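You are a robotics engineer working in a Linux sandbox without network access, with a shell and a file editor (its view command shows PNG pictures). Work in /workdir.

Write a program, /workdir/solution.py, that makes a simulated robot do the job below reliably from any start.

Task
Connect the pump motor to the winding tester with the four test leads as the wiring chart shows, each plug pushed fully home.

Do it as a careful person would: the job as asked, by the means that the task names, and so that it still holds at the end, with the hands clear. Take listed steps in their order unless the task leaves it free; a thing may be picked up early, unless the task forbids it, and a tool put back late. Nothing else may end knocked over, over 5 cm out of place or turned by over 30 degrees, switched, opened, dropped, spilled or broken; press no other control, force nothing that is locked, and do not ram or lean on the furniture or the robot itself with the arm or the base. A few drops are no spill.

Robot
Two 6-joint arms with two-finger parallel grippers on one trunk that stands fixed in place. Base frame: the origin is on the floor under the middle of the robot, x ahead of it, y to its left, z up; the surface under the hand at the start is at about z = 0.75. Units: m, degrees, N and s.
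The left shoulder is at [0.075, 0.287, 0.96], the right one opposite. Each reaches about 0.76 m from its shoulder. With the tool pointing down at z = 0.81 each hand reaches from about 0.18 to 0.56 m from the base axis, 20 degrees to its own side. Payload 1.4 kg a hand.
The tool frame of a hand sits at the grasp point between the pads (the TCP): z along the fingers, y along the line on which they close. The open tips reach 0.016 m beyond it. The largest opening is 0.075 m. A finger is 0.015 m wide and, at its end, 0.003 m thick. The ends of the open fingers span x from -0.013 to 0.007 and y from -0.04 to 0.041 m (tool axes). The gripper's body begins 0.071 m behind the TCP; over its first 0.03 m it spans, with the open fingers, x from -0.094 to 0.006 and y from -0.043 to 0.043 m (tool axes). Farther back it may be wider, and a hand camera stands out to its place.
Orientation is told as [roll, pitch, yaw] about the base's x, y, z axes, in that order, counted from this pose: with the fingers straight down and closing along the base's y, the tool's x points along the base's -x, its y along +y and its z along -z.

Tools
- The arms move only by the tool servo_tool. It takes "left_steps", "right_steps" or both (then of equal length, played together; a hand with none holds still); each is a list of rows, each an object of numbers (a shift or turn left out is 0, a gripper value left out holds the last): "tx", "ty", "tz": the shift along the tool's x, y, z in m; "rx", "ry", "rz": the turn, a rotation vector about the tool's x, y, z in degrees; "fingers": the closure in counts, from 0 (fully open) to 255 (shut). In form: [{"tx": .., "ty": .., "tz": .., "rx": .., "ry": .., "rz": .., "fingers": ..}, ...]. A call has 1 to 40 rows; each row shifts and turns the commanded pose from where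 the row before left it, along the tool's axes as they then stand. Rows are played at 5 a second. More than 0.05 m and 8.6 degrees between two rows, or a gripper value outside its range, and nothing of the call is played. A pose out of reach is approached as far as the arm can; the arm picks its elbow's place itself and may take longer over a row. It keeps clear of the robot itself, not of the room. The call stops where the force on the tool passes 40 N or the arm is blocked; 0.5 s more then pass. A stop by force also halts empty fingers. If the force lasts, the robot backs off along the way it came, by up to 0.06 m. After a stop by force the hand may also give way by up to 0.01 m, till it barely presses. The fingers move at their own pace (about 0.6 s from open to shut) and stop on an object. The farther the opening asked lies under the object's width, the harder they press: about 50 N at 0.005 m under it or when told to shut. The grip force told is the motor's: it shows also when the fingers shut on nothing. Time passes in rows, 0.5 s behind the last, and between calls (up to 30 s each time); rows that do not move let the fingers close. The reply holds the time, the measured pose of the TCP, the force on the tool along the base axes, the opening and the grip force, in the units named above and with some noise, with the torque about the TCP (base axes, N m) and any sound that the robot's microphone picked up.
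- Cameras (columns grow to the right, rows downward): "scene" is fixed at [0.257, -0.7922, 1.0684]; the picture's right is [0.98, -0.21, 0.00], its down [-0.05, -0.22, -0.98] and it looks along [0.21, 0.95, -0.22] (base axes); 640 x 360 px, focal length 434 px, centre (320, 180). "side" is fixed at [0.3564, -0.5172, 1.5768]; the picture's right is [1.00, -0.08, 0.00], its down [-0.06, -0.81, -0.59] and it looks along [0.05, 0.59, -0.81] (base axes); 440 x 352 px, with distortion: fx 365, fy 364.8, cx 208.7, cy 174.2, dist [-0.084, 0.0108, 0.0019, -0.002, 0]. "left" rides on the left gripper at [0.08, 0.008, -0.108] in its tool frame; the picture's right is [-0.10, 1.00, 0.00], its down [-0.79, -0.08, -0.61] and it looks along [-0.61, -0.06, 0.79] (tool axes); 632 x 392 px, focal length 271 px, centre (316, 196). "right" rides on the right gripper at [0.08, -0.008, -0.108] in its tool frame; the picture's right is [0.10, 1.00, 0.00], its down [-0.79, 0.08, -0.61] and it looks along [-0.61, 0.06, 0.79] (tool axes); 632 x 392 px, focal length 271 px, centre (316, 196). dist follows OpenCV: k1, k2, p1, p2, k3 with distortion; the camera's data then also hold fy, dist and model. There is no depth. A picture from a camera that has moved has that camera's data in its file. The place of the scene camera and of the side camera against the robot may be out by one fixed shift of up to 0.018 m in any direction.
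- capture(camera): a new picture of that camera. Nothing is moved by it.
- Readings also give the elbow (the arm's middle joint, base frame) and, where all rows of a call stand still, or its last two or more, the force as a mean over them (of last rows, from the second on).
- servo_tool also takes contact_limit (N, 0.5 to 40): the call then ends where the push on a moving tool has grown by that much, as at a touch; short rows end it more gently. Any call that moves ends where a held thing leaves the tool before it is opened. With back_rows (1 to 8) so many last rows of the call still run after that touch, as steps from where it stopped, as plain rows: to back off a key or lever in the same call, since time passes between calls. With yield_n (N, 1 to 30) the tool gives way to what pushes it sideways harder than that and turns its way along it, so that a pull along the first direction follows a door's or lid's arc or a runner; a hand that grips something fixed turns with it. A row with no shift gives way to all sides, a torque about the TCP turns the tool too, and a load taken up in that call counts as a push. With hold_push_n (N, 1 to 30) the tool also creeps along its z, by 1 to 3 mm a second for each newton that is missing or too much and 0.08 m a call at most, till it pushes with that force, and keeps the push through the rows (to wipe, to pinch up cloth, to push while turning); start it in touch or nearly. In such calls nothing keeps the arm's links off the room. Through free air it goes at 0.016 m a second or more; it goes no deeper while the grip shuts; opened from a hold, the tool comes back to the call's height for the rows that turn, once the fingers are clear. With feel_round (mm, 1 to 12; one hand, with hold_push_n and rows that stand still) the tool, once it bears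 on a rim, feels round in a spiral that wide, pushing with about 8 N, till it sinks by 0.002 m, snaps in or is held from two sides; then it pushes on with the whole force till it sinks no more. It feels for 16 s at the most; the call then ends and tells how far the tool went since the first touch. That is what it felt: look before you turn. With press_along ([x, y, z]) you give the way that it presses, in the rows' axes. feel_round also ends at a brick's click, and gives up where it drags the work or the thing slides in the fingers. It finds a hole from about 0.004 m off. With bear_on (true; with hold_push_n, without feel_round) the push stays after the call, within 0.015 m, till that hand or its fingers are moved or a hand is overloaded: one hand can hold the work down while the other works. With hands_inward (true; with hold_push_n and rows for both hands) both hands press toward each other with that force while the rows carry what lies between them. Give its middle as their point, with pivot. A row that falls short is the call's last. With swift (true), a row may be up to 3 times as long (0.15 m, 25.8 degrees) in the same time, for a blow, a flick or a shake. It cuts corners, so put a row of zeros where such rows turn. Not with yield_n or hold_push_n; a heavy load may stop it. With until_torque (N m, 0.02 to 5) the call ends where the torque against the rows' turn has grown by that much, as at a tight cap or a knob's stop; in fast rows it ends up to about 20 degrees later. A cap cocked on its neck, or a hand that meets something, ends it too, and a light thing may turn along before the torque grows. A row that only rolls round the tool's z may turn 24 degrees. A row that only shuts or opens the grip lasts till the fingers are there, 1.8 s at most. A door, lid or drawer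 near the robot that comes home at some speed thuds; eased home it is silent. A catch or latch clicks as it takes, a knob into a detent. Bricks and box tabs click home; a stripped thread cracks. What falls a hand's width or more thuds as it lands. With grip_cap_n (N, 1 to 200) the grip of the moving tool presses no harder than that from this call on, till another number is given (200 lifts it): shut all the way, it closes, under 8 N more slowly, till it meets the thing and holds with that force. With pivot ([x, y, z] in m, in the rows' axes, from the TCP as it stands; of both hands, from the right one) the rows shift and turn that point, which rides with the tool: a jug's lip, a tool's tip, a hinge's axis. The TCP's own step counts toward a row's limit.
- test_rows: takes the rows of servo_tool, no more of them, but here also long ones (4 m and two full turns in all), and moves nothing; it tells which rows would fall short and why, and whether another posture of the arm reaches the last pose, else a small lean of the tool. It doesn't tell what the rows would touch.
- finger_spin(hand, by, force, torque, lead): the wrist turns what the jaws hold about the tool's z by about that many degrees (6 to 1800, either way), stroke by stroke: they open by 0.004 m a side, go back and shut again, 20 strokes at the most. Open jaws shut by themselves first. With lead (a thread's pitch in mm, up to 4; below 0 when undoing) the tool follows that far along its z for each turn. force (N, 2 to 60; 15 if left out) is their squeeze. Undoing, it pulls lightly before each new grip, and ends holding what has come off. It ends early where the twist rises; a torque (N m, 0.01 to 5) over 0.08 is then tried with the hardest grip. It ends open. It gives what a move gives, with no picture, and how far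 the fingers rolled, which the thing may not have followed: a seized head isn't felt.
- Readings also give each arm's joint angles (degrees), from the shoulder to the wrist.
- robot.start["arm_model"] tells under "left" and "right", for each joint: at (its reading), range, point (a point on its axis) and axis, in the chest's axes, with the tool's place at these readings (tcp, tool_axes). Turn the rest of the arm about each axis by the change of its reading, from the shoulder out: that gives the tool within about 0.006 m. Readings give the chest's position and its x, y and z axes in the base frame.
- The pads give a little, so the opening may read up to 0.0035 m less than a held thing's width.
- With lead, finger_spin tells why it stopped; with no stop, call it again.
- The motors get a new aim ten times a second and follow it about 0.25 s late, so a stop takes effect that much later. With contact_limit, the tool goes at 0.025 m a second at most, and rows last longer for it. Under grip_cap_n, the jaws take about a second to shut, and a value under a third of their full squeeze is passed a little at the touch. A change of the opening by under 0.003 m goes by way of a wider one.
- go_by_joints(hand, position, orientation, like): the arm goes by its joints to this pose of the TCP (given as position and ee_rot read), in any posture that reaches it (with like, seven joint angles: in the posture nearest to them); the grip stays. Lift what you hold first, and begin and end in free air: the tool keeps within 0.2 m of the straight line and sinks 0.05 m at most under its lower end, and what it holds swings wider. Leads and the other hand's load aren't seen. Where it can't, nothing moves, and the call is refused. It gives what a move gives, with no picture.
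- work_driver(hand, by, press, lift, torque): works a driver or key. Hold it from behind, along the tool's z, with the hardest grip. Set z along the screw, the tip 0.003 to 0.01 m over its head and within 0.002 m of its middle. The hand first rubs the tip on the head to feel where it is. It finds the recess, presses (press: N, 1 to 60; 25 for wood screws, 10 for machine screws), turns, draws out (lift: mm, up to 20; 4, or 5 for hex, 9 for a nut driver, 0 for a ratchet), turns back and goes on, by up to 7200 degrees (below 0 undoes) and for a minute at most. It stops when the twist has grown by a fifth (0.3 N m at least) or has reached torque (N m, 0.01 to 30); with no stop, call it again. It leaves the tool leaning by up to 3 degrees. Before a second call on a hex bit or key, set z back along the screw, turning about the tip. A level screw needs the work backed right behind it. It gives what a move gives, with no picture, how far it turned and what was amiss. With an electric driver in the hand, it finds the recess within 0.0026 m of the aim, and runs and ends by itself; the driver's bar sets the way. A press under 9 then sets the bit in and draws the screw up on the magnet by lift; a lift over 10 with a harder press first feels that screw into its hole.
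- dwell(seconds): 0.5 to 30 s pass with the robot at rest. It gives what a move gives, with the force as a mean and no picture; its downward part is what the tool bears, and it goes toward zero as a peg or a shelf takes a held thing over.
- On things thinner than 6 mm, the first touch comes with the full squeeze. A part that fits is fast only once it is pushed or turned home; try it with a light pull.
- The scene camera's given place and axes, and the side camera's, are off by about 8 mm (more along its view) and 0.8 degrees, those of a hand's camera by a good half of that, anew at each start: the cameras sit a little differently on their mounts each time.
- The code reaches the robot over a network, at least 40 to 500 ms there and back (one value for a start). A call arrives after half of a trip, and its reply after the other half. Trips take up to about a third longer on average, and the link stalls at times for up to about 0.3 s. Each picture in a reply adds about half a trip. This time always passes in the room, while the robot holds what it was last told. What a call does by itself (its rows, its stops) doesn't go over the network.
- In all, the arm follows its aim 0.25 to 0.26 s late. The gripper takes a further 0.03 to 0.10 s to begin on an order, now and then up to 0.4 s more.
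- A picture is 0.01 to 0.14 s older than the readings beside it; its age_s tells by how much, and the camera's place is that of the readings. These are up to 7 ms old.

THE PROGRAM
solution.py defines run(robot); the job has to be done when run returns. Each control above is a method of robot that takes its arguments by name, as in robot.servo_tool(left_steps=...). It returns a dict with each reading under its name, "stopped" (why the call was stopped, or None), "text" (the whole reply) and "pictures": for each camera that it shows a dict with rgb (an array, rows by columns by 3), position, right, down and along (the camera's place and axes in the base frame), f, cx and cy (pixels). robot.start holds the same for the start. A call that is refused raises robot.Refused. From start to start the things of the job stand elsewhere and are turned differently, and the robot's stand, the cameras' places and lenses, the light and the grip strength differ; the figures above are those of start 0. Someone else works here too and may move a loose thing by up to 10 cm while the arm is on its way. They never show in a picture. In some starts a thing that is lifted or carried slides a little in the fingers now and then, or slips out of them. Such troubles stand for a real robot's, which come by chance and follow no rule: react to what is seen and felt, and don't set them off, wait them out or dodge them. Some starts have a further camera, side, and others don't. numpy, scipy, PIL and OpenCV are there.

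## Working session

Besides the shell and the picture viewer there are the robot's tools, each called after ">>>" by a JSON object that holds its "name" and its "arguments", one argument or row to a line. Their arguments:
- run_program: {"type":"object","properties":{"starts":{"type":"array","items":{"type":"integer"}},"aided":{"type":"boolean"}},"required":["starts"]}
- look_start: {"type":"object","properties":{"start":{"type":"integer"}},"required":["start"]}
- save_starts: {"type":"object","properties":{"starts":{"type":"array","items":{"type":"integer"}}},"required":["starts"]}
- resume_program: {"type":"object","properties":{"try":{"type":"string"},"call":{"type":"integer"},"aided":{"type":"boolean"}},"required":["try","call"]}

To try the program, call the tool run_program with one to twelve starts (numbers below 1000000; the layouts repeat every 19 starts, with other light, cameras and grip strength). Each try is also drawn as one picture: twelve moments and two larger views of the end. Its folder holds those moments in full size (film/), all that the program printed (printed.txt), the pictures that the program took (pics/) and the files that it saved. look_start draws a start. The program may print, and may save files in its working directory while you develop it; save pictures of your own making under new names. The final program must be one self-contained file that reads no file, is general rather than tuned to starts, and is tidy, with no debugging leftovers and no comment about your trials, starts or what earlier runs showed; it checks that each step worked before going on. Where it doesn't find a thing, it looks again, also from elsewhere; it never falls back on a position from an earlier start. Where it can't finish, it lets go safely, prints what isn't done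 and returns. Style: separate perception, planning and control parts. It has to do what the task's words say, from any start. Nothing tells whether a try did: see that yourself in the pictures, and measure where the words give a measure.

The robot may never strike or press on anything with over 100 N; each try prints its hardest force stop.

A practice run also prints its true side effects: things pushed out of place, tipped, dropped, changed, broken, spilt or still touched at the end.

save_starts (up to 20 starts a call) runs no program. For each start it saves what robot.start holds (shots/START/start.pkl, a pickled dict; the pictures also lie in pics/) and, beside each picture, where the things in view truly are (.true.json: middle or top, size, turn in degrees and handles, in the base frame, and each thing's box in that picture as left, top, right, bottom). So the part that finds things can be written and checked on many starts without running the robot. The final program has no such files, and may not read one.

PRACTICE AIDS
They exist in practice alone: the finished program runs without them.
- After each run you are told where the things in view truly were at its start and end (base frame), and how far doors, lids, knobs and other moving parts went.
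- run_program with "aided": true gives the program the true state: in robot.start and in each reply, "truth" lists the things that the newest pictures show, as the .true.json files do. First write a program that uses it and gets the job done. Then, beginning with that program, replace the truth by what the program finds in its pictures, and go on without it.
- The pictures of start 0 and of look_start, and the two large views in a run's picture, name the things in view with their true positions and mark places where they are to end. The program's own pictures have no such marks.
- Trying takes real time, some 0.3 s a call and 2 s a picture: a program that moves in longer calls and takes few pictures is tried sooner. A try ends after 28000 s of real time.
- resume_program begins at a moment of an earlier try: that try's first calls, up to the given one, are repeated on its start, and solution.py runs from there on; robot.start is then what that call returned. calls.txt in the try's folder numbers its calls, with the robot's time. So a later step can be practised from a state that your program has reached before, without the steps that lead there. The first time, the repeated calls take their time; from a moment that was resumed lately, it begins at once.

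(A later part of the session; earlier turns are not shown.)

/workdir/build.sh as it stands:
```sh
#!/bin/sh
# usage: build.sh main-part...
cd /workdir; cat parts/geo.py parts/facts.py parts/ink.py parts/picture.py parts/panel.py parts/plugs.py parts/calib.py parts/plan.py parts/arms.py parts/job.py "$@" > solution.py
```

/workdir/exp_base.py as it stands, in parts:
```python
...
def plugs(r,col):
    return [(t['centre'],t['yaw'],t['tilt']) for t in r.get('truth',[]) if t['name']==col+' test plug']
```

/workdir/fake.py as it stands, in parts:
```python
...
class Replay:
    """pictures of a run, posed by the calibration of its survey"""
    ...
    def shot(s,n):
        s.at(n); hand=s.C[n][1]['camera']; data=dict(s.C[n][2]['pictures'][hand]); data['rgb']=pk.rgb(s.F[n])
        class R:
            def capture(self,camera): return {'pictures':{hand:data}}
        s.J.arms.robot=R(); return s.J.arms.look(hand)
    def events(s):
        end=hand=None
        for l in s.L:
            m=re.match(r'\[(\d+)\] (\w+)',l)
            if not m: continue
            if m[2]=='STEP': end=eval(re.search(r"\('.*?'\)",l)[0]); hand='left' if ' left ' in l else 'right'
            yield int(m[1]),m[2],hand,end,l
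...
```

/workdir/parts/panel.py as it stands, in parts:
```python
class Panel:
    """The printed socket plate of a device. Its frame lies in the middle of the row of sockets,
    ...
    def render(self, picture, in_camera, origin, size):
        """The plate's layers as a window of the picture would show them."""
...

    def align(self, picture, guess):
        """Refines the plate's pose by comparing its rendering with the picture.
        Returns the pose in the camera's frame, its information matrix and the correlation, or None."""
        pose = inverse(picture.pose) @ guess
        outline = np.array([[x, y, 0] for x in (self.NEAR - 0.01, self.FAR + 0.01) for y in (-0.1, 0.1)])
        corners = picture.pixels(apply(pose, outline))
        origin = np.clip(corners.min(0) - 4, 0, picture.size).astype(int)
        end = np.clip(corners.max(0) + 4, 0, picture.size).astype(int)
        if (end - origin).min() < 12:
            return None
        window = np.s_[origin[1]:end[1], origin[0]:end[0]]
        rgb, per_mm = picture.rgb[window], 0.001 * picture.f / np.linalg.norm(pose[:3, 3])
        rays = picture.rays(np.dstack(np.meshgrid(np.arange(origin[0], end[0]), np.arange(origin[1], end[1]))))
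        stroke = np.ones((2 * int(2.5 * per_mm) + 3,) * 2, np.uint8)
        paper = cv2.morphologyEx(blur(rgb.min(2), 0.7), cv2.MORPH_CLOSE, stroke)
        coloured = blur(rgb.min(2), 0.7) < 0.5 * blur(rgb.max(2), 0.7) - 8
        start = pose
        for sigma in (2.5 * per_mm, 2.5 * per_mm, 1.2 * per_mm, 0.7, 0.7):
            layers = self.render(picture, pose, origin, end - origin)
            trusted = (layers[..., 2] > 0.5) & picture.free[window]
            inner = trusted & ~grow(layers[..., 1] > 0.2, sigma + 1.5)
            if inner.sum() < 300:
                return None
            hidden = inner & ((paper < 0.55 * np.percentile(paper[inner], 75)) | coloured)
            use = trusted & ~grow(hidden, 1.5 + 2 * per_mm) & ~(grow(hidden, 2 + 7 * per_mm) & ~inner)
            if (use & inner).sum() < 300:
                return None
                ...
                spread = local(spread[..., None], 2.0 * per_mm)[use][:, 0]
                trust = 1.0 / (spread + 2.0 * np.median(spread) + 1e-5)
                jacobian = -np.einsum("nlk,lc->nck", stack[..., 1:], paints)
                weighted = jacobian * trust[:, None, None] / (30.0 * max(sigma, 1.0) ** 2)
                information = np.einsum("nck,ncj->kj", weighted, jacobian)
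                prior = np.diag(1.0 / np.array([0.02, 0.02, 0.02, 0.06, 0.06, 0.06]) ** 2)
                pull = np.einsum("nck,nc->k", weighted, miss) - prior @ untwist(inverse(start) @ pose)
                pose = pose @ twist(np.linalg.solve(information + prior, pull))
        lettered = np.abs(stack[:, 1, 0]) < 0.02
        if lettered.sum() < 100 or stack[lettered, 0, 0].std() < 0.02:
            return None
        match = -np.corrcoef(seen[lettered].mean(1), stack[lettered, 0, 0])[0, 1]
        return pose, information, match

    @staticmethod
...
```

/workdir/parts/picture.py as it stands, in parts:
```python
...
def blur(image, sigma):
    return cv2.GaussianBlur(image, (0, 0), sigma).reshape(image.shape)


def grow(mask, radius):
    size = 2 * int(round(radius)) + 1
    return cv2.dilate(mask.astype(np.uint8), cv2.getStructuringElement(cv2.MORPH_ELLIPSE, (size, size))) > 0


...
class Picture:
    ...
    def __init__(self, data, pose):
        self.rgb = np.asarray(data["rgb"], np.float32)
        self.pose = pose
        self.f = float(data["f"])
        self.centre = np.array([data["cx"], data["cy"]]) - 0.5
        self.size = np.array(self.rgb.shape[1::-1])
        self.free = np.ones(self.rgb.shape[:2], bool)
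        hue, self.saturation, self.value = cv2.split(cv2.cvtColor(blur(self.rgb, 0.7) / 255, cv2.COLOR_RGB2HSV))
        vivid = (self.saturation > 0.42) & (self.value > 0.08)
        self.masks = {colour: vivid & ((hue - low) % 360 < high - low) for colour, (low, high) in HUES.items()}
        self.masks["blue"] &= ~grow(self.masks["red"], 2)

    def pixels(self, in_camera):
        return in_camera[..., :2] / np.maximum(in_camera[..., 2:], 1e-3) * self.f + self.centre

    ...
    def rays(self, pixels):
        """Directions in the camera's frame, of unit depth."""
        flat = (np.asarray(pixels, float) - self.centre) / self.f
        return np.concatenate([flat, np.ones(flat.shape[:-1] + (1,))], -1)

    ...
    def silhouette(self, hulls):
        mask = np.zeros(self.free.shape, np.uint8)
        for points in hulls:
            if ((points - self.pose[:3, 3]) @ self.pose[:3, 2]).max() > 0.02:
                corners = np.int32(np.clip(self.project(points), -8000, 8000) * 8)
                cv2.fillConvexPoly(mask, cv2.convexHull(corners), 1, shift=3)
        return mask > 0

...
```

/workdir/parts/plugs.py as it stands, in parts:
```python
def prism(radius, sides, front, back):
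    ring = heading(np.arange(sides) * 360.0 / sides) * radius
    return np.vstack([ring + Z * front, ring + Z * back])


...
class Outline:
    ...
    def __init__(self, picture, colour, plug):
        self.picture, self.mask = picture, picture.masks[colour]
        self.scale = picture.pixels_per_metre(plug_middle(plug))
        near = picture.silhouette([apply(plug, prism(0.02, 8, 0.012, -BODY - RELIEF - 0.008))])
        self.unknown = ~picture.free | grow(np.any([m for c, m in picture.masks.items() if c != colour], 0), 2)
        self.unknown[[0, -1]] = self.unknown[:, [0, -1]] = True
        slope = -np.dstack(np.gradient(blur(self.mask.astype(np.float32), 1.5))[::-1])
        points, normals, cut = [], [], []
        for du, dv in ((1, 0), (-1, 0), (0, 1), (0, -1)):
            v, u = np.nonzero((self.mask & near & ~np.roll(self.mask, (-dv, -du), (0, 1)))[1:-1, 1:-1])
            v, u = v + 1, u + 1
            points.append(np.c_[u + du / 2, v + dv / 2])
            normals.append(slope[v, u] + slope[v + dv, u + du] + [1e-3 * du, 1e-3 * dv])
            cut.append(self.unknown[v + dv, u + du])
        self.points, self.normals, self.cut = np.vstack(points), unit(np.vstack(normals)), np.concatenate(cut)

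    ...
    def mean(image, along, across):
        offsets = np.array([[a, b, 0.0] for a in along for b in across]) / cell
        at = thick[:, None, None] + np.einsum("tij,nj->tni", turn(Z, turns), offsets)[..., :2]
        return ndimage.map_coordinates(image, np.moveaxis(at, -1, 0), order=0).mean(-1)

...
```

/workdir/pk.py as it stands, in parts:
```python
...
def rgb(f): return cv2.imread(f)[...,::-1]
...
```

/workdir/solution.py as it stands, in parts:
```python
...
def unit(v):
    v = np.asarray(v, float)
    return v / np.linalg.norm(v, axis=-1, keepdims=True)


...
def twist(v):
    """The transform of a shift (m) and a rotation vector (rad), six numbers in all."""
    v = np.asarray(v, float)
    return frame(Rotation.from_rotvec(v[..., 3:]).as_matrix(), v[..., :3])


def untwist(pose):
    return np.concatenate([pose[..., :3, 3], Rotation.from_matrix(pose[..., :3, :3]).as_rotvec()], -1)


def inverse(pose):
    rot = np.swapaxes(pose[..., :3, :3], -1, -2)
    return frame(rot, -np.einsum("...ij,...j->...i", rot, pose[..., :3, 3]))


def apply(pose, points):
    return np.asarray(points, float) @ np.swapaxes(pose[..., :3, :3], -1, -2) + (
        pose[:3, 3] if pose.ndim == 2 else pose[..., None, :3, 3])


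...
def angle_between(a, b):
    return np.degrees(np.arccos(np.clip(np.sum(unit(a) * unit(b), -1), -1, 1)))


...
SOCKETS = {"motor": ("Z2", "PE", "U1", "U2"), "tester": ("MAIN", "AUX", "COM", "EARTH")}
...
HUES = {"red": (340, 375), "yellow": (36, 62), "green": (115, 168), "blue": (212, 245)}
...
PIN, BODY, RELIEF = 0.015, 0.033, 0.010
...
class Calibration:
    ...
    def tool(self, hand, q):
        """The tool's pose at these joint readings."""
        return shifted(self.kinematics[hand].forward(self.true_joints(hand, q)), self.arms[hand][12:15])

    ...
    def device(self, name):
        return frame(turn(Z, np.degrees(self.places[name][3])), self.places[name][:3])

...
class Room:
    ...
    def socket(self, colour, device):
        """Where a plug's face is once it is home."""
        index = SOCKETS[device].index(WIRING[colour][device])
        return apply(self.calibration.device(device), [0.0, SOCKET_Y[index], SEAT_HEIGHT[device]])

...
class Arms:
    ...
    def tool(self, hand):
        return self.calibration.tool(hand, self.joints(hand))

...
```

View /workdir/viz/a.png

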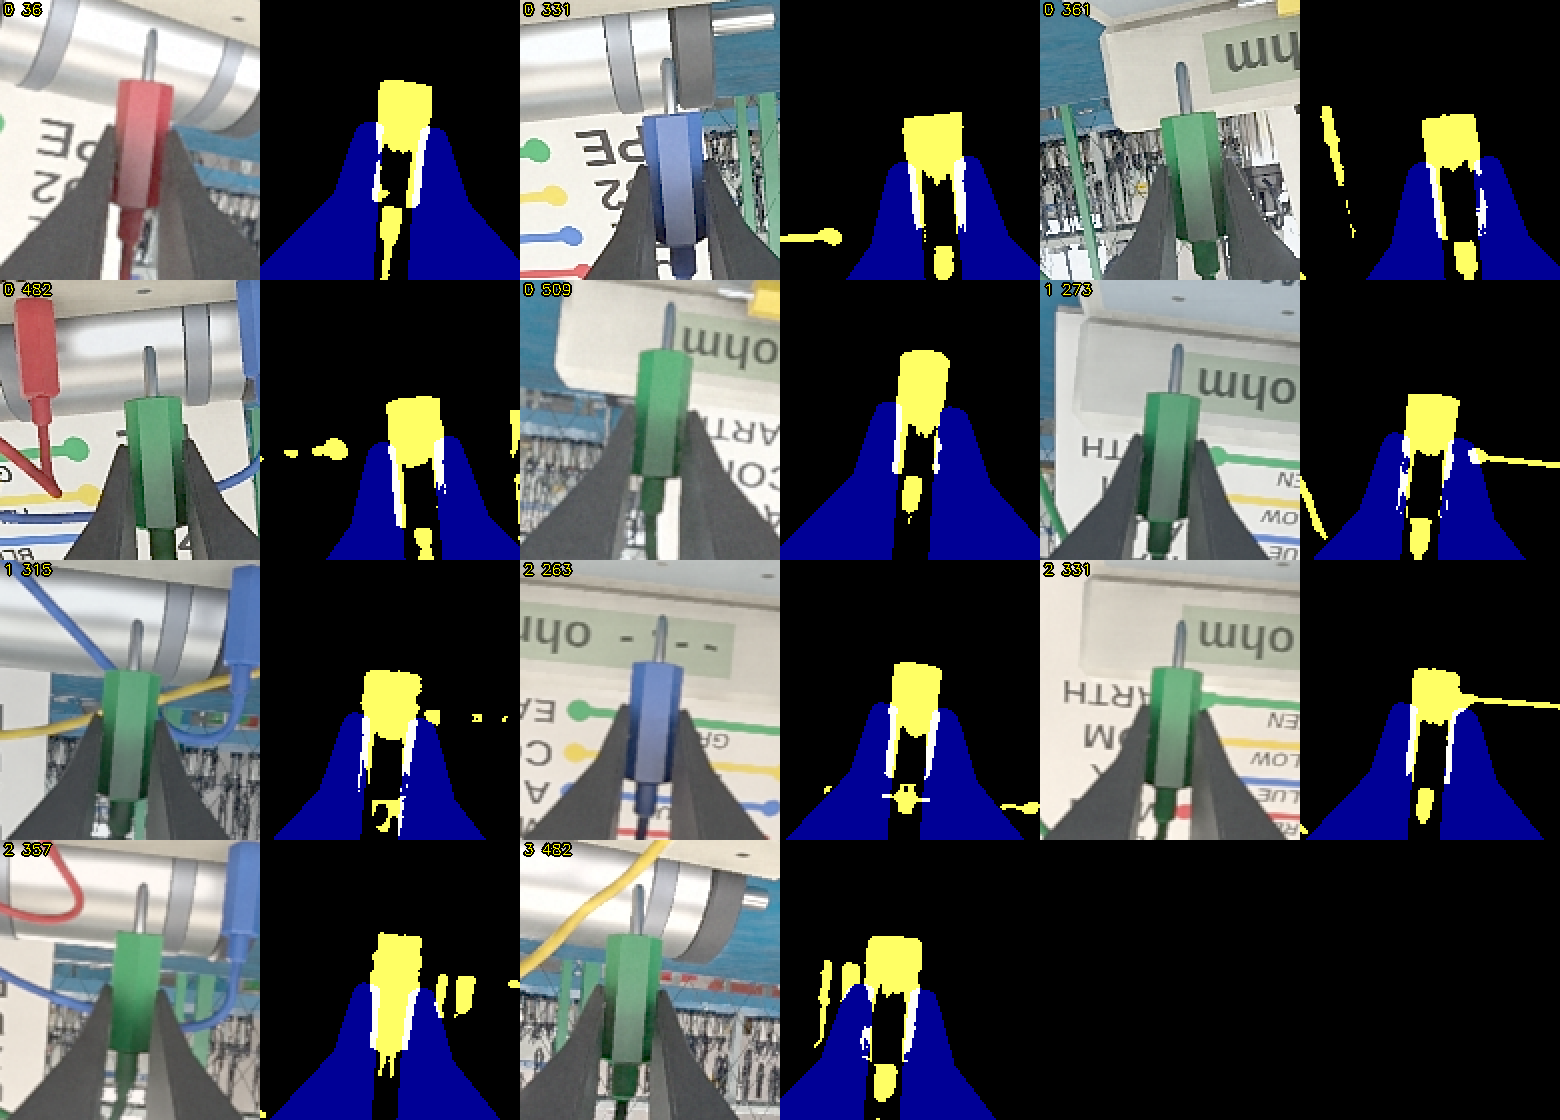

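```bash
cd /workdir && rm -rf parts_old2 && cp -r parts parts_old2 && python3 - <<'EOF'
import re
p='/workdir/parts/panel.py'; s=open(p).read()
s=s.replace('''    def align(self, picture, guess):
        """Refines the plate's pose by comparing its rendering with the picture.
        Returns the pose in the camera's frame, its information matrix and the correlation, or None."""
        pose = inverse(picture.pose) @ guess
        outline = np.array([[x, y, 0] for x in (self.NEAR - 0.01, self.FAR + 0.01) for y in (-0.1, 0.1)])
        corners = picture.pixels(apply(pose, outline))
        origin = np.clip(corners.min(0) - 4, 0, picture.size).astype(int)
        end = np.clip(corners.max(0) + 4, 0, picture.size).astype(int)
        if (end - origin).min() < 12:
            return None
''','''    def slide(self, picture, pose, origin, marks, reach):
        """Turns the plate about the camera, by up to `reach` pixels, until its lettering covers the dark
        marks in a window of the picture."""
        ink = self.render(picture, pose, origin, np.array(marks.shape[::-1]))[..., 0]
        score = cv2.matchTemplate(np.pad(blur(marks, 0.8), reach), blur(ink, 0.8) - blur(ink, 4.0), cv2.TM_CCORR)
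        shift = np.array(np.unravel_index(score.argmax(), score.shape))[::-1] - reach
        middle = origin + np.array(ndimage.center_of_mass(ink + 1e-6))[::-1]
        return twist(np.r_[np.zeros(3), np.cross(*unit(picture.rays([middle, middle + shift])))]) @ pose

    def align(self, picture, guess):
        """Refines the plate's pose by comparing its rendering with the picture.
        Returns the pose in the camera's frame, its information matrix and the correlation, or None."""
        pose = start = inverse(picture.pose) @ guess
        outline = np.array([[x, y, 0] for x in (self.NEAR - 0.01, self.FAR + 0.01) for y in (-0.1, 0.1)])
        corners = picture.pixels(apply(pose, outline))
        origin = np.clip(corners.min(0) - 10, 0, picture.size).astype(int)
        end = np.clip(corners.max(0) + 10, 0, picture.size).astype(int)
        if (end - origin).min() < 24:
            return None
''')
s=s.replace('''        start = pose
        for sigma in (2.5 * per_mm, 2.5 * per_mm, 1.2 * per_mm, 0.7, 0.7):
''','''        marks = (paper - blur(rgb.min(2), 0.7)) / (paper + 60.0) * (picture.free[window] & ~grow(coloured, 2))
        pose = self.slide(picture, pose, origin, marks, int(3 + 6 * per_mm))
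        steepness = np.clip(-2 * unit(pose[:3, 3]) @ pose[:3, 2], 0.4, 1.0)
        for sigma in (1.8 * per_mm * steepness, 1.0 * per_mm * steepness, 0.7, 0.7):
''')
s=s.replace('''        lettered = np.abs(stack[:, 1, 0]) < 0.02
        if lettered.sum() < 100 or stack[lettered, 0, 0].std() < 0.02:
            return None
        match = -np.corrcoef(seen[lettered].mean(1), stack[lettered, 0, 0])[0, 1]
        return pose, information, match
''','''        ink, rim = stack[inner[use], :, 0].T
        shade = seen[inner[use]].mean(1)
        ink, shade = (v - rim * (rim @ v) / (rim @ rim + 1e-9) for v in (ink, shade))
        return (pose, information, -np.corrcoef(shade, ink)[0, 1]) if ink.std() > 0.02 else None
''')
open(p,'w').write(s)
p='/workdir/parts/picture.py'; s=open(p).read()
s=s.replace('''        vivid = (self.saturation > 0.42) & (self.value > 0.08)
        self.masks = {colour: vivid & ((hue - low) % 360 < high - low) for colour, (low, high) in HUES.items()}
''','''        self.tints = {colour: (self.saturation > 0.08) & ((hue - low) % 360 < high - low)
                      for colour, (low, high) in HUES.items()}
        self.masks = {colour: tint & (self.saturation > 0.42) & (self.value > 0.08) for colour, tint in self.tints.items()}
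''')
open(p,'w').write(s)
p='/workdir/parts/plugs.py'; s=open(p).read()
s=s.replace('''        self.picture, self.mask = picture, picture.masks[colour]
''','''        glare = picture.tints[colour] & picture.silhouette([apply(plug, prism(0.005, 8, -0.004, -BODY))])
        self.picture, self.mask = picture, picture.masks[colour] | glare
''')
open(p,'w').write(s)
EOF
./build.sh parts/debug.py; cp solution.py sol_new.py; cat parts_old2/{geo,facts,ink,picture,panel}.py > old_panel.py
cat > t30.py <<'EOF'
from fake import *
import old_panel
np.set_printoptions(precision=1,suppress=True,linewidth=220,sign='+',floatmode='fixed')
for run in sys.argv[2:]:
    R=Replay(run); cal=R.J.calibration; old={n:old_panel.Panel(n) for n in SOCKETS}
    for n,k,hand,end,l in R.events():
        if k!=sys.argv[1]: continue
        if k=='plate': 
            if n>22 or float(l.split()[4])<0.42: continue
            hand=l.split()[2]; end=('red',l.split()[3]); n=[m for m in range(n-2,n+1) if R.C[m][0]=='capture' and R.C[m][1]['camera']==hand][-1]
        p=R.shot(n); plate=cal.device(end[1]); sock=R.J.room.socket(*end)
        if k=='hold' and np.linalg.norm(R.J.arms.tool(hand)[:3,3]-sock)>0.11: continue
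        el=90-angle_between(p.pose[:3,3]-sock,Z); o=[]
        for P in (old[end[1]],R.J.panels[end[1]]):
            t=time.time(); f=P.align(p,plate)
            o+=['|','%.2f'%f[2],untwist(inverse(plate)@p.pose@f[0])*np.r_[[1000]*3,[57.3]*3]] if f else ['| none'+' '*32]
            o.append('%.1f'%(time.time()-t))
        print(run[-1],n,end[0][:3],end[1][:3],hand[0],'el %2.0f'%el,*o)
EOF
python3 t30.py hold 009_start0 009_start2
```

```text
0 36 red mot r el 21 | 0.97 [+2.2 -1.5 +1.0 +0.3 +0.3 -0.3] 0.3 | 0.97 [+2.2 -1.5 +1.0 +0.3 +0.3 -0.3] 0.3
0 45 red mot r el 10 | 0.74 [-0.8 +0.9 -3.3 -0.1 +0.5 +0.2] 0.7 | 0.94 [-1.1 +0.9 -3.5 -0.0 +0.9 +0.3] 0.5
0 60 red mot r el 11 | 0.68 [-1.6 +0.5 -3.7 -0.1 +1.1 +0.3] 0.6 | 0.94 [-1.6 +0.5 -3.7 -0.1 +1.1 +0.3] 0.4
0 92 red mot l el 21 | 0.92 [+0.1 +0.2 -0.5 -0.1 +0.3 -0.2] 0.3 | 0.95 [+0.1 +0.2 -0.5 -0.1 +0.3 -0.2] 0.3
0 101 red mot l el  9 | 0.55 [-2.5 -0.2 -3.0 -0.2 +0.7 -1.6] 0.6 | 0.93 [-2.1 +0.3 -3.2 +0.1 +0.7 -0.4] 0.4
0 113 red mot l el  9 | 0.58 [-1.9 +0.7 -2.3 +0.2 +0.8 -0.2] 0.6 | 0.92 [-1.8 +0.7 -2.2 +0.2 +0.8 -0.2] 0.5
0 142 red tes l el 17 | 0.95 [+0.1 -0.7 +2.2 -0.3 +0.3 -0.0] 0.3 | 0.95 [+0.2 -0.7 +2.2 -0.3 +0.4 -0.0] 0.2
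0 172 yel mot l el 21 | 0.91 [+0.3 -0.1 -0.6 -0.1 +0.3 -0.0] 0.3 | 0.95 [+0.3 -0.1 -0.6 -0.1 +0.3 -0.0] 0.3
0 200 yel tes l el 19 | 0.95 [+0.0 -1.2 +2.0 -0.5 +0.4 -0.2] 0.2 | 0.94 [+0.0 -1.2 +2.0 -0.5 +0.4 -0.2] 0.2
0 209 yel tes l el 10 | 0.93 [-1.2 -1.1 -0.5 -0.2 +2.3 -0.4] 0.3 | 0.85 [-1.2 -1.1 -1.3 -0.2 +3.9 -0.3] 0.3
0 230 blu tes r el 21 | 0.95 [+0.7 -0.1 +0.2 +0.2 +0.6 -0.2] 0.3 | 0.91 [+0.7 -0.1 +0.2 +0.2 +0.5 -0.2] 0.3
0 239 blu tes r el 16 | 0.94 [-1.1 +2.4 +0.4 +0.2 +1.0 +0.3] 0.6 | 0.91 [-1.1 +2.4 +0.4 +0.2 +1.0 +0.3] 0.4
0 249 blu tes r el 13 | 0.81 [-2.2 -0.7 -0.5 -0.9 +0.1 -2.2] 0.5 | 0.92 [-1.1 +0.1 -1.5 +0.0 +1.2 -0.0] 0.5
0 284 blu tes r el 23 | 0.96 [+1.5 -2.2 -0.1 +0.1 +0.2 -0.4] 0.3 | 0.95 [+1.5 -2.2 -0.1 +0.1 +0.2 -0.4] 0.2
0 331 blu mot l el 16 | 0.83 [+1.0 +2.0 -0.6 -0.0 +0.1 -0.0] 0.2 | 0.93 [+1.0 +2.0 -0.6 -0.0 +0.1 -0.0] 0.2
0 361 gre tes l el 15 | -0.25 [-9.8 -4.3 +1.0 -2.2 +0.3 -4.3] 0.3 | 0.90 [+1.6 +0.8 +1.9 -0.6 +2.1 -0.1] 0.3
0 373 gre tes l el  4 | -0.28 [-15.2  +0.1  -0.0  -1.1  -1.1  -1.0] 0.6 | 0.79 [-1.5 -1.4 -1.9 -0.1 +5.0 -0.9] 0.4
0 387 gre tes l el  6 | -0.29 [-14.8  -2.7  +0.2  -1.5  -2.7  -3.2] 0.5 | 0.82 [-1.3 -1.1 -1.9 -0.1 +4.1 -0.5] 0.5
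0 420 gre tes l el 20 | 0.95 [+1.6 +0.9 +2.1 -0.3 +0.2 +0.2] 0.5 | 0.94 [+1.6 +0.9 +2.1 -0.3 +0.2 +0.2] 0.4
0 428 gre tes l el  3 | none                                 0.0 | -0.47 [-7.2 +0.9 -2.1 -0.5 -0.4 +1.7] 0.6
0 443 gre tes l el -7 | none                                 0.2 | none                                 0.5
0 482 gre mot l el 19 | 0.75 [+0.3 +1.8 -1.0 -0.1 +0.4 +0.0] 0.3 | 0.94 [+0.2 +1.8 -1.1 -0.1 +0.5 +0.0] 0.3
0 509 gre tes r el 22 | 0.95 [+1.0 -2.1 +0.6 -0.0 +0.5 -0.6] 0.3 | 0.94 [+1.0 -2.1 +0.6 -0.0 +0.5 -0.6] 0.3
0 517 gre tes r el 14 | 0.92 [-0.7 -2.2 -1.8 -0.1 +1.4 -0.4] 0.5 | 0.89 [-0.7 -2.2 -1.8 -0.1 +1.4 -0.4] 0.4
2 36 red mot l el 21 | 0.95 [-1.2 -0.5 -0.8 -0.1 +0.4 -0.0] 0.4 | 0.97 [-1.2 -0.5 -0.8 -0.1 +0.4 -0.0] 0.4
2 45 red mot l el  9 | 0.59 [-2.2 +0.6 -2.6 +0.0 +0.8 +0.2] 0.6 | 0.92 [-2.2 +0.6 -2.6 +0.0 +0.8 +0.2] 0.5
2 55 red mot l el 12 | -0.15 [+23.8  -0.0  -3.1  +0.1  -3.9  -0.5] 0.5 | 0.94 [-1.9 +1.0 -4.0 -0.1 +0.8 +0.1] 0.5
2 102 red tes l el 20 | 0.98 [-2.5 -2.8 -1.8 -0.0 +0.5 +0.1] 0.3 | 0.98 [-2.5 -2.8 -1.8 -0.0 +0.5 +0.1] 0.3
2 112 red tes l el 16 | -0.20 [-1.0 -0.9 -4.0 -0.5 +6.5 -2.5] 0.4 | 0.96 [-3.6 -1.1 -5.4 +0.3 +1.0 +0.3] 0.4
2 122 red tes l el 18 | -0.21 [+1.4 -0.7 -4.5 -0.3 +6.9 -1.9] 0.5 | 0.96 [-3.0 -0.6 -4.9 +0.4 +1.0 +0.4] 0.4
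2 155 red tes l el 22 | 0.98 [-2.6 -2.9 -1.8 -0.1 +0.6 +0.1] 0.3 | 0.98 [-2.6 -2.9 -1.8 -0.1 +0.6 +0.1] 0.2
2 167 red tes l el 17 | 0.97 [-2.9 -3.6 -0.4 -0.0 +0.6 +0.3] 0.5 | 0.96 [-2.9 -3.6 -0.4 -0.0 +0.6 +0.3] 0.4
2 177 red tes l el 16 | 0.94 [-4.8 -5.4 +0.8 -0.1 +0.6 -0.0] 0.4 | 0.41 [+3.1 +6.0 -1.1 +0.8 -2.5 +2.2] 0.4
2 263 blu tes r el 21 | 0.98 [+0.9 +1.1 +0.3 -0.0 +0.2 -0.0] 0.3 | 0.97 [+0.9 +1.1 +0.3 -0.0 +0.2 -0.0] 0.2
2 276 blu tes r el 13 | 0.97 [-0.3 -1.3 -1.3 -0.2 +1.4 -0.2] 0.5 | 0.91 [-0.3 -1.3 -1.1 -0.2 +1.0 -0.2] 0.4
2 304 blu mot r el 18 | 0.90 [+1.6 +1.2 -2.1 -0.1 +0.3 -0.1] 0.4 | 0.96 [+1.6 +1.2 -2.1 -0.1 +0.3 -0.1] 0.3
2 331 gre tes r el 18 | 0.97 [+0.7 +1.2 +0.4 -0.1 +0.8 -0.3] 0.2 | 0.95 [+0.7 +1.2 +0.3 -0.1 +0.8 -0.3] 0.2
2 357 gre mot r el 19 | 0.74 [+0.9 +2.3 -2.0 +0.1 +0.2 -0.0] 0.2 | 0.94 [+0.8 +2.3 -2.0 +0.1 +0.2 -0.0] 0.2
2 366 gre mot r el 12 | 0.31 [+1.9 +2.0 +0.5 +0.1 +0.1 -0.1] 0.4 | 0.88 [+1.9 +2.0 +0.5 +0.1 +0.1 -0.1] 0.3
2 377 gre mot r el 12 | 0.52 [-0.1 +3.6 -1.5 -0.1 +0.5 +0.4] 0.5 | 0.91 [-0.1 +3.6 -1.5 -0.1 +0.5 +0.4] 0.4
2 404 red mot r el 22 | 0.85 [+0.5 +2.6 -1.6 +0.1 +0.3 +0.1] 0.3 | 0.95 [+0.5 +2.6 -1.6 +0.1 +0.3 +0.1] 0.2
2 414 red mot r el -2 | none                                 0.0 | none                                 0.0
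2 478 red tes r el 19 | 0.92 [+0.6 +0.2 +0.1 +0.0 +0.6 -0.0] 0.2 | 0.91 [+0.7 +0.2 +0.1 +0.0 +0.6 -0.0] 0.2
2 487 red tes r el  6 | -0.30 [-7.7 +1.8 -0.0 -0.9 -3.3 +3.7] 0.4 | 0.29 [+2.7 -0.7 -0.8 -1.6 +0.5 -0.7] 0.3
2 515 yel mot l el 23 | 0.93 [-1.6 -0.8 -1.5 -0.1 +0.4 +0.1] 0.3 | 0.96 [-1.6 -0.8 -1.5 -0.1 +0.4 +0.1] 0.3
2 527 yel mot l el 15 | 0.71 [-1.2 -1.3 -1.7 -0.1 +0.5 +0.1] 0.6 | 0.95 [-1.2 -1.3 -1.7 -0.1 +0.5 +0.1] 0.5
2 536 yel mot l el 14 | 0.69 [-2.2 -0.8 -2.9 -0.0 +0.7 -0.0] 0.6 | 0.95 [-2.2 -0.8 -2.9 -0.0 +0.7 -0.0] 0.5
2 585 yel tes r el 18 | 0.92 [+1.4 -0.4 +0.6 -0.1 +1.3 -0.3] 0.2 | 0.92 [+1.4 -0.4 +0.6 -0.1 +1.3 -0.3] 0.2
2 594 yel tes r el 12 | 0.89 [+0.0 -0.5 -1.9 -0.0 +3.1 -0.1] 0.4 | 0.83 [+0.1 -0.6 -2.2 -0.0 +3.7 -0.1] 0.3
```

```bash
cd /workdir && sed -i 's/int(3 + 6 \* per_mm)/int(3 + 8 * per_mm)/' parts/panel.py && ./build.sh parts/debug.py && (python3 t30.py watch 009_start1 009_start3 | awk 'NR%3==0' > /tmp/a.txt & python3 t30.py plate 009_start0 009_start2 > /tmp/b.txt; wait; cat /tmp/a.txt /tmp/b.txt)
```

```text
1 48 red mot r el 29 | 0.96 [+0.4 -1.0 +2.2 +0.2 -0.1 +0.2] 0.3 | 0.96 [+0.4 -1.0 +2.2 +0.2 -0.1 +0.2] 0.3
1 61 red mot r el 29 | 0.96 [+0.1 -0.9 +2.4 +0.4 +0.0 +0.3] 0.3 | 0.96 [+0.1 -0.9 +2.4 +0.4 +0.0 +0.3] 0.3
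1 110 yel mot l el 29 | 0.95 [-1.8 -0.7 -0.1 +0.1 +0.6 +0.1] 0.2 | 0.96 [-1.8 -0.7 -0.1 +0.1 +0.6 +0.1] 0.2
1 190 blu mot l el 37 | 0.98 [+0.6 -1.6 -1.1 -0.1 +0.5 +0.1] 0.4 | 0.97 [+0.6 -1.6 -1.1 -0.1 +0.5 +0.1] 0.3
1 202 blu mot l el 37 | 0.98 [+0.1 -1.0 -1.0 -0.1 +0.5 +0.2] 0.4 | 0.97 [+0.1 -1.0 -1.0 -0.1 +0.5 +0.2] 0.3
1 214 blu mot l el 37 | 0.97 [-0.1 -1.0 -0.9 -0.1 +0.6 +0.2] 0.4 | 0.97 [-0.1 -1.0 -0.9 -0.1 +0.6 +0.2] 0.3
1 249 blu mot r el 38 | 0.97 [-0.7 +0.9 -0.0 +0.2 +0.7 +0.3] 0.3 | 0.97 [-0.7 +0.9 -0.0 +0.2 +0.7 +0.3] 0.2
1 278 gre tes r el 30 | 0.96 [+1.9 +1.3 -0.4 +0.7 -0.3 +0.2] 0.3 | 0.95 [+1.9 +1.3 -0.4 +0.7 -0.3 +0.2] 0.3
1 291 gre tes r el 30 | 0.96 [+2.3 +1.6 -0.3 +0.7 -0.3 +0.2] 0.3 | 0.96 [+2.3 +1.6 -0.3 +0.7 -0.3 +0.2] 0.3
1 321 gre mot r el 29 | 0.96 [-0.4 -0.2 +0.3 -0.1 +0.3 +0.2] 0.3 | 0.96 [-0.4 -0.2 +0.3 -0.1 +0.3 +0.2] 0.2
1 355 yel tes l el 30 | 0.93 [-0.4 -0.6 +2.1 -0.2 +0.5 -0.2] 0.2 | 0.93 [-0.4 -0.6 +2.1 -0.2 +0.5 -0.2] 0.2
3 59 yel mot r el 29 | 0.97 [-0.9 -2.8 -1.5 +0.4 +0.2 -0.3] 0.5 | 0.97 [-0.9 -2.8 -1.5 +0.4 +0.2 -0.3] 0.4
3 181 blu tes r el 29 | 0.94 [-1.6 -0.5 +2.2 -0.1 +0.2 +0.2] 0.2 | 0.93 [-1.6 -0.5 +2.2 -0.1 +0.2 +0.2] 0.2
3 249 gre tes r el 37 | 0.96 [-1.4 -0.7 +1.6 -0.1 -0.1 +0.2] 0.4 | 0.95 [-1.4 -0.7 +1.6 -0.1 -0.1 +0.2] 0.3
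3 260 gre tes r el 37 | 0.96 [-1.2 -0.5 +1.9 -0.2 -0.2 +0.3] 0.4 | 0.95 [-1.2 -0.5 +1.9 -0.2 -0.2 +0.3] 0.3
3 537 red tes l el 37 | 0.93 [+0.1 +1.4 +1.1 -0.4 +0.1 -0.3] 0.4 | 0.93 [+0.1 +1.4 +1.1 -0.4 +0.1 -0.3] 0.4
3 556 red tes l el 37 | 0.93 [-0.3 +2.0 +1.3 -0.5 +0.2 -0.3] 0.4 | 0.92 [-0.3 +2.0 +1.3 -0.5 +0.2 -0.3] 0.3
0 2 red mot l el 51 | 0.92 [-0.2 -0.3 -0.1 -0.1 +0.3 -0.1] 0.1 | 0.93 [-0.2 -0.3 -0.1 -0.1 +0.3 -0.1] 0.1
0 2 red tes l el 43 | 0.90 [+0.3 -0.7 -0.7 -0.0 +0.0 +0.1] 0.1 | 0.90 [+0.3 -0.7 -0.7 -0.0 +0.0 +0.1] 0.1
0 3 red mot r el 37 | 0.95 [-1.8 -3.7 +2.8 -0.0 +0.2 +0.0] 0.1 | 0.95 [-1.8 -3.7 +2.8 -0.0 +0.2 +0.0] 0.1
0 3 red tes r el 49 | 0.97 [+0.4 +0.6 -0.3 -0.4 +0.2 -0.1] 0.1 | 0.97 [+0.4 +0.6 -0.3 -0.4 +0.2 -0.1] 0.1
0 5 red mot l el 55 | 0.96 [+0.2 -0.2 +0.3 -0.1 -0.2 -0.3] 0.4 | 0.96 [+0.2 -0.2 +0.3 -0.1 -0.2 -0.3] 0.3
0 5 red tes l el 37 | 0.89 [-1.4 +0.5 +1.3 +0.3 -0.5 +0.1] 0.1 | 0.89 [-1.4 +0.4 +1.3 +0.3 -0.4 +0.1] 0.1
0 6 red mot r el 31 | none                                 0.0 | none                                 0.0
0 6 red tes r el 47 | 0.96 [-0.5 +1.1 +0.5 -0.3 -0.0 +0.0] 0.2 | 0.96 [-0.5 +1.1 +0.5 -0.3 -0.0 +0.0] 0.2
0 8 red mot l el 49 | 0.94 [+0.4 +0.7 +0.5 -0.2 +0.0 +0.2] 0.2 | 0.94 [+0.4 +0.7 +0.5 -0.2 +0.0 +0.2] 0.2
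0 9 red tes r el 50 | 0.98 [+0.5 -0.9 -0.1 -0.0 +0.0 -0.3] 0.3 | 0.98 [+0.5 -0.9 -0.1 -0.0 +0.0 -0.3] 0.3
0 11 red mot l el 38 | 0.95 [-0.1 +0.4 -0.2 -0.0 +0.3 -0.1] 0.2 | 0.95 [-0.1 +0.4 -0.2 -0.0 +0.3 -0.1] 0.2
0 11 red tes l el 28 | 0.92 [+0.2 +0.2 +0.1 +0.1 +0.1 +0.2] 0.1 | 0.92 [+0.2 +0.2 +0.1 +0.1 +0.1 +0.2] 0.1
0 12 red tes r el 34 | 0.97 [-0.1 +0.1 -0.3 -0.2 +0.2 -0.2] 0.2 | 0.97 [-0.1 +0.1 -0.3 -0.2 +0.2 -0.2] 0.2
0 14 red mot l el 26 | 0.95 [-0.1 +0.5 -0.6 -0.1 +0.5 -0.0] 0.2 | 0.96 [-0.1 +0.5 -0.6 -0.1 +0.5 -0.0] 0.2
0 14 red tes l el 17 | 0.94 [+0.4 +1.1 +0.5 +0.2 +0.2 +0.6] 0.1 | 0.94 [+0.4 +1.0 +0.5 +0.2 +0.2 +0.6] 0.1
0 15 red tes r el 23 | 0.98 [-0.3 +0.0 +0.3 -0.1 +0.3 -0.2] 0.2 | 0.98 [-0.3 +0.0 +0.3 -0.1 +0.3 -0.2] 0.2
2 2 red mot l el 53 | 0.96 [-0.1 +0.1 +0.1 -0.0 -0.5 -0.1] 0.1 | 0.95 [-0.1 +0.1 +0.1 -0.0 -0.5 -0.1] 0.1
2 2 red tes l el 38 | 0.97 [-0.3 -2.1 -0.4 +0.2 +0.2 +0.1] 0.1 | 0.97 [-0.3 -2.1 -0.4 +0.2 +0.2 +0.1] 0.1
2 3 red mot r el 43 | 0.93 [+0.2 -2.4 +2.7 -0.2 -0.1 -0.3] 0.1 | 0.93 [+0.2 -2.4 +2.7 -0.2 -0.1 -0.3] 0.1
2 3 red tes r el 50 | 0.97 [+1.0 -1.4 +0.2 -0.2 -0.1 -0.4] 0.1 | 0.97 [+1.0 -1.4 +0.2 -0.2 -0.1 -0.4] 0.1
2 5 red mot l el 52 | 0.97 [+0.1 -0.2 +0.4 +0.1 -1.2 -0.1] 0.2 | 0.97 [+0.1 -0.2 +0.4 +0.1 -1.2 -0.1] 0.2
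2 5 red tes l el 33 | 0.99 [-1.6 -1.0 +1.3 +0.5 -0.5 +0.2] 0.1 | 0.98 [-1.6 -1.0 +1.3 +0.5 -0.5 +0.2] 0.1
2 6 red mot r el 36 | 0.93 [-1.4 -2.2 +1.5 -0.4 +0.4 -0.1] 0.1 | 0.93 [-1.4 -2.2 +1.5 -0.4 +0.4 -0.1] 0.1
2 6 red tes r el 52 | 0.95 [-0.3 +0.7 +0.2 -0.3 -0.4 -0.1] 0.3 | 0.95 [-0.3 +0.7 +0.2 -0.3 -0.4 -0.1] 0.3
2 8 red mot l el 53 | 0.98 [+0.5 +0.8 +0.1 -0.2 -0.4 +0.3] 0.3 | 0.97 [+0.5 +0.8 +0.1 -0.2 -0.4 +0.3] 0.3
2 9 red tes r el 49 | 0.97 [+0.0 -0.4 -0.3 +0.4 -0.3 -0.0] 0.2 | 0.97 [+0.0 -0.4 -0.3 +0.4 -0.2 -0.0] 0.2
2 11 red mot l el 40 | 0.97 [-0.0 +0.3 -0.4 +0.0 -0.3 +0.0] 0.2 | 0.97 [-0.0 +0.3 -0.4 +0.0 -0.3 +0.0] 0.2
2 12 red mot r el 27 | 0.96 [-1.8 -1.8 +0.4 -0.4 +0.4 -0.4] 0.1 | 0.95 [-1.8 -1.8 +0.4 -0.4 +0.4 -0.4] 0.1
2 12 red tes r el 35 | 0.98 [+0.4 +0.5 -0.2 -0.2 +0.1 -0.1] 0.2 | 0.97 [+0.4 +0.5 -0.2 -0.2 +0.1 -0.1] 0.2
2 14 red mot l el 26 | 0.98 [-0.1 -0.0 +0.3 -0.0 +0.2 +0.1] 0.3 | 0.98 [-0.1 +0.0 +0.3 -0.0 +0.2 +0.1] 0.2
2 15 red tes r el 22 | 0.98 [+0.7 +0.4 -0.2 -0.1 +0.4 -0.0] 0.2 | 0.98 [+0.7 +0.4 -0.2 -0.1 +0.4 -0.1] 0.2
```

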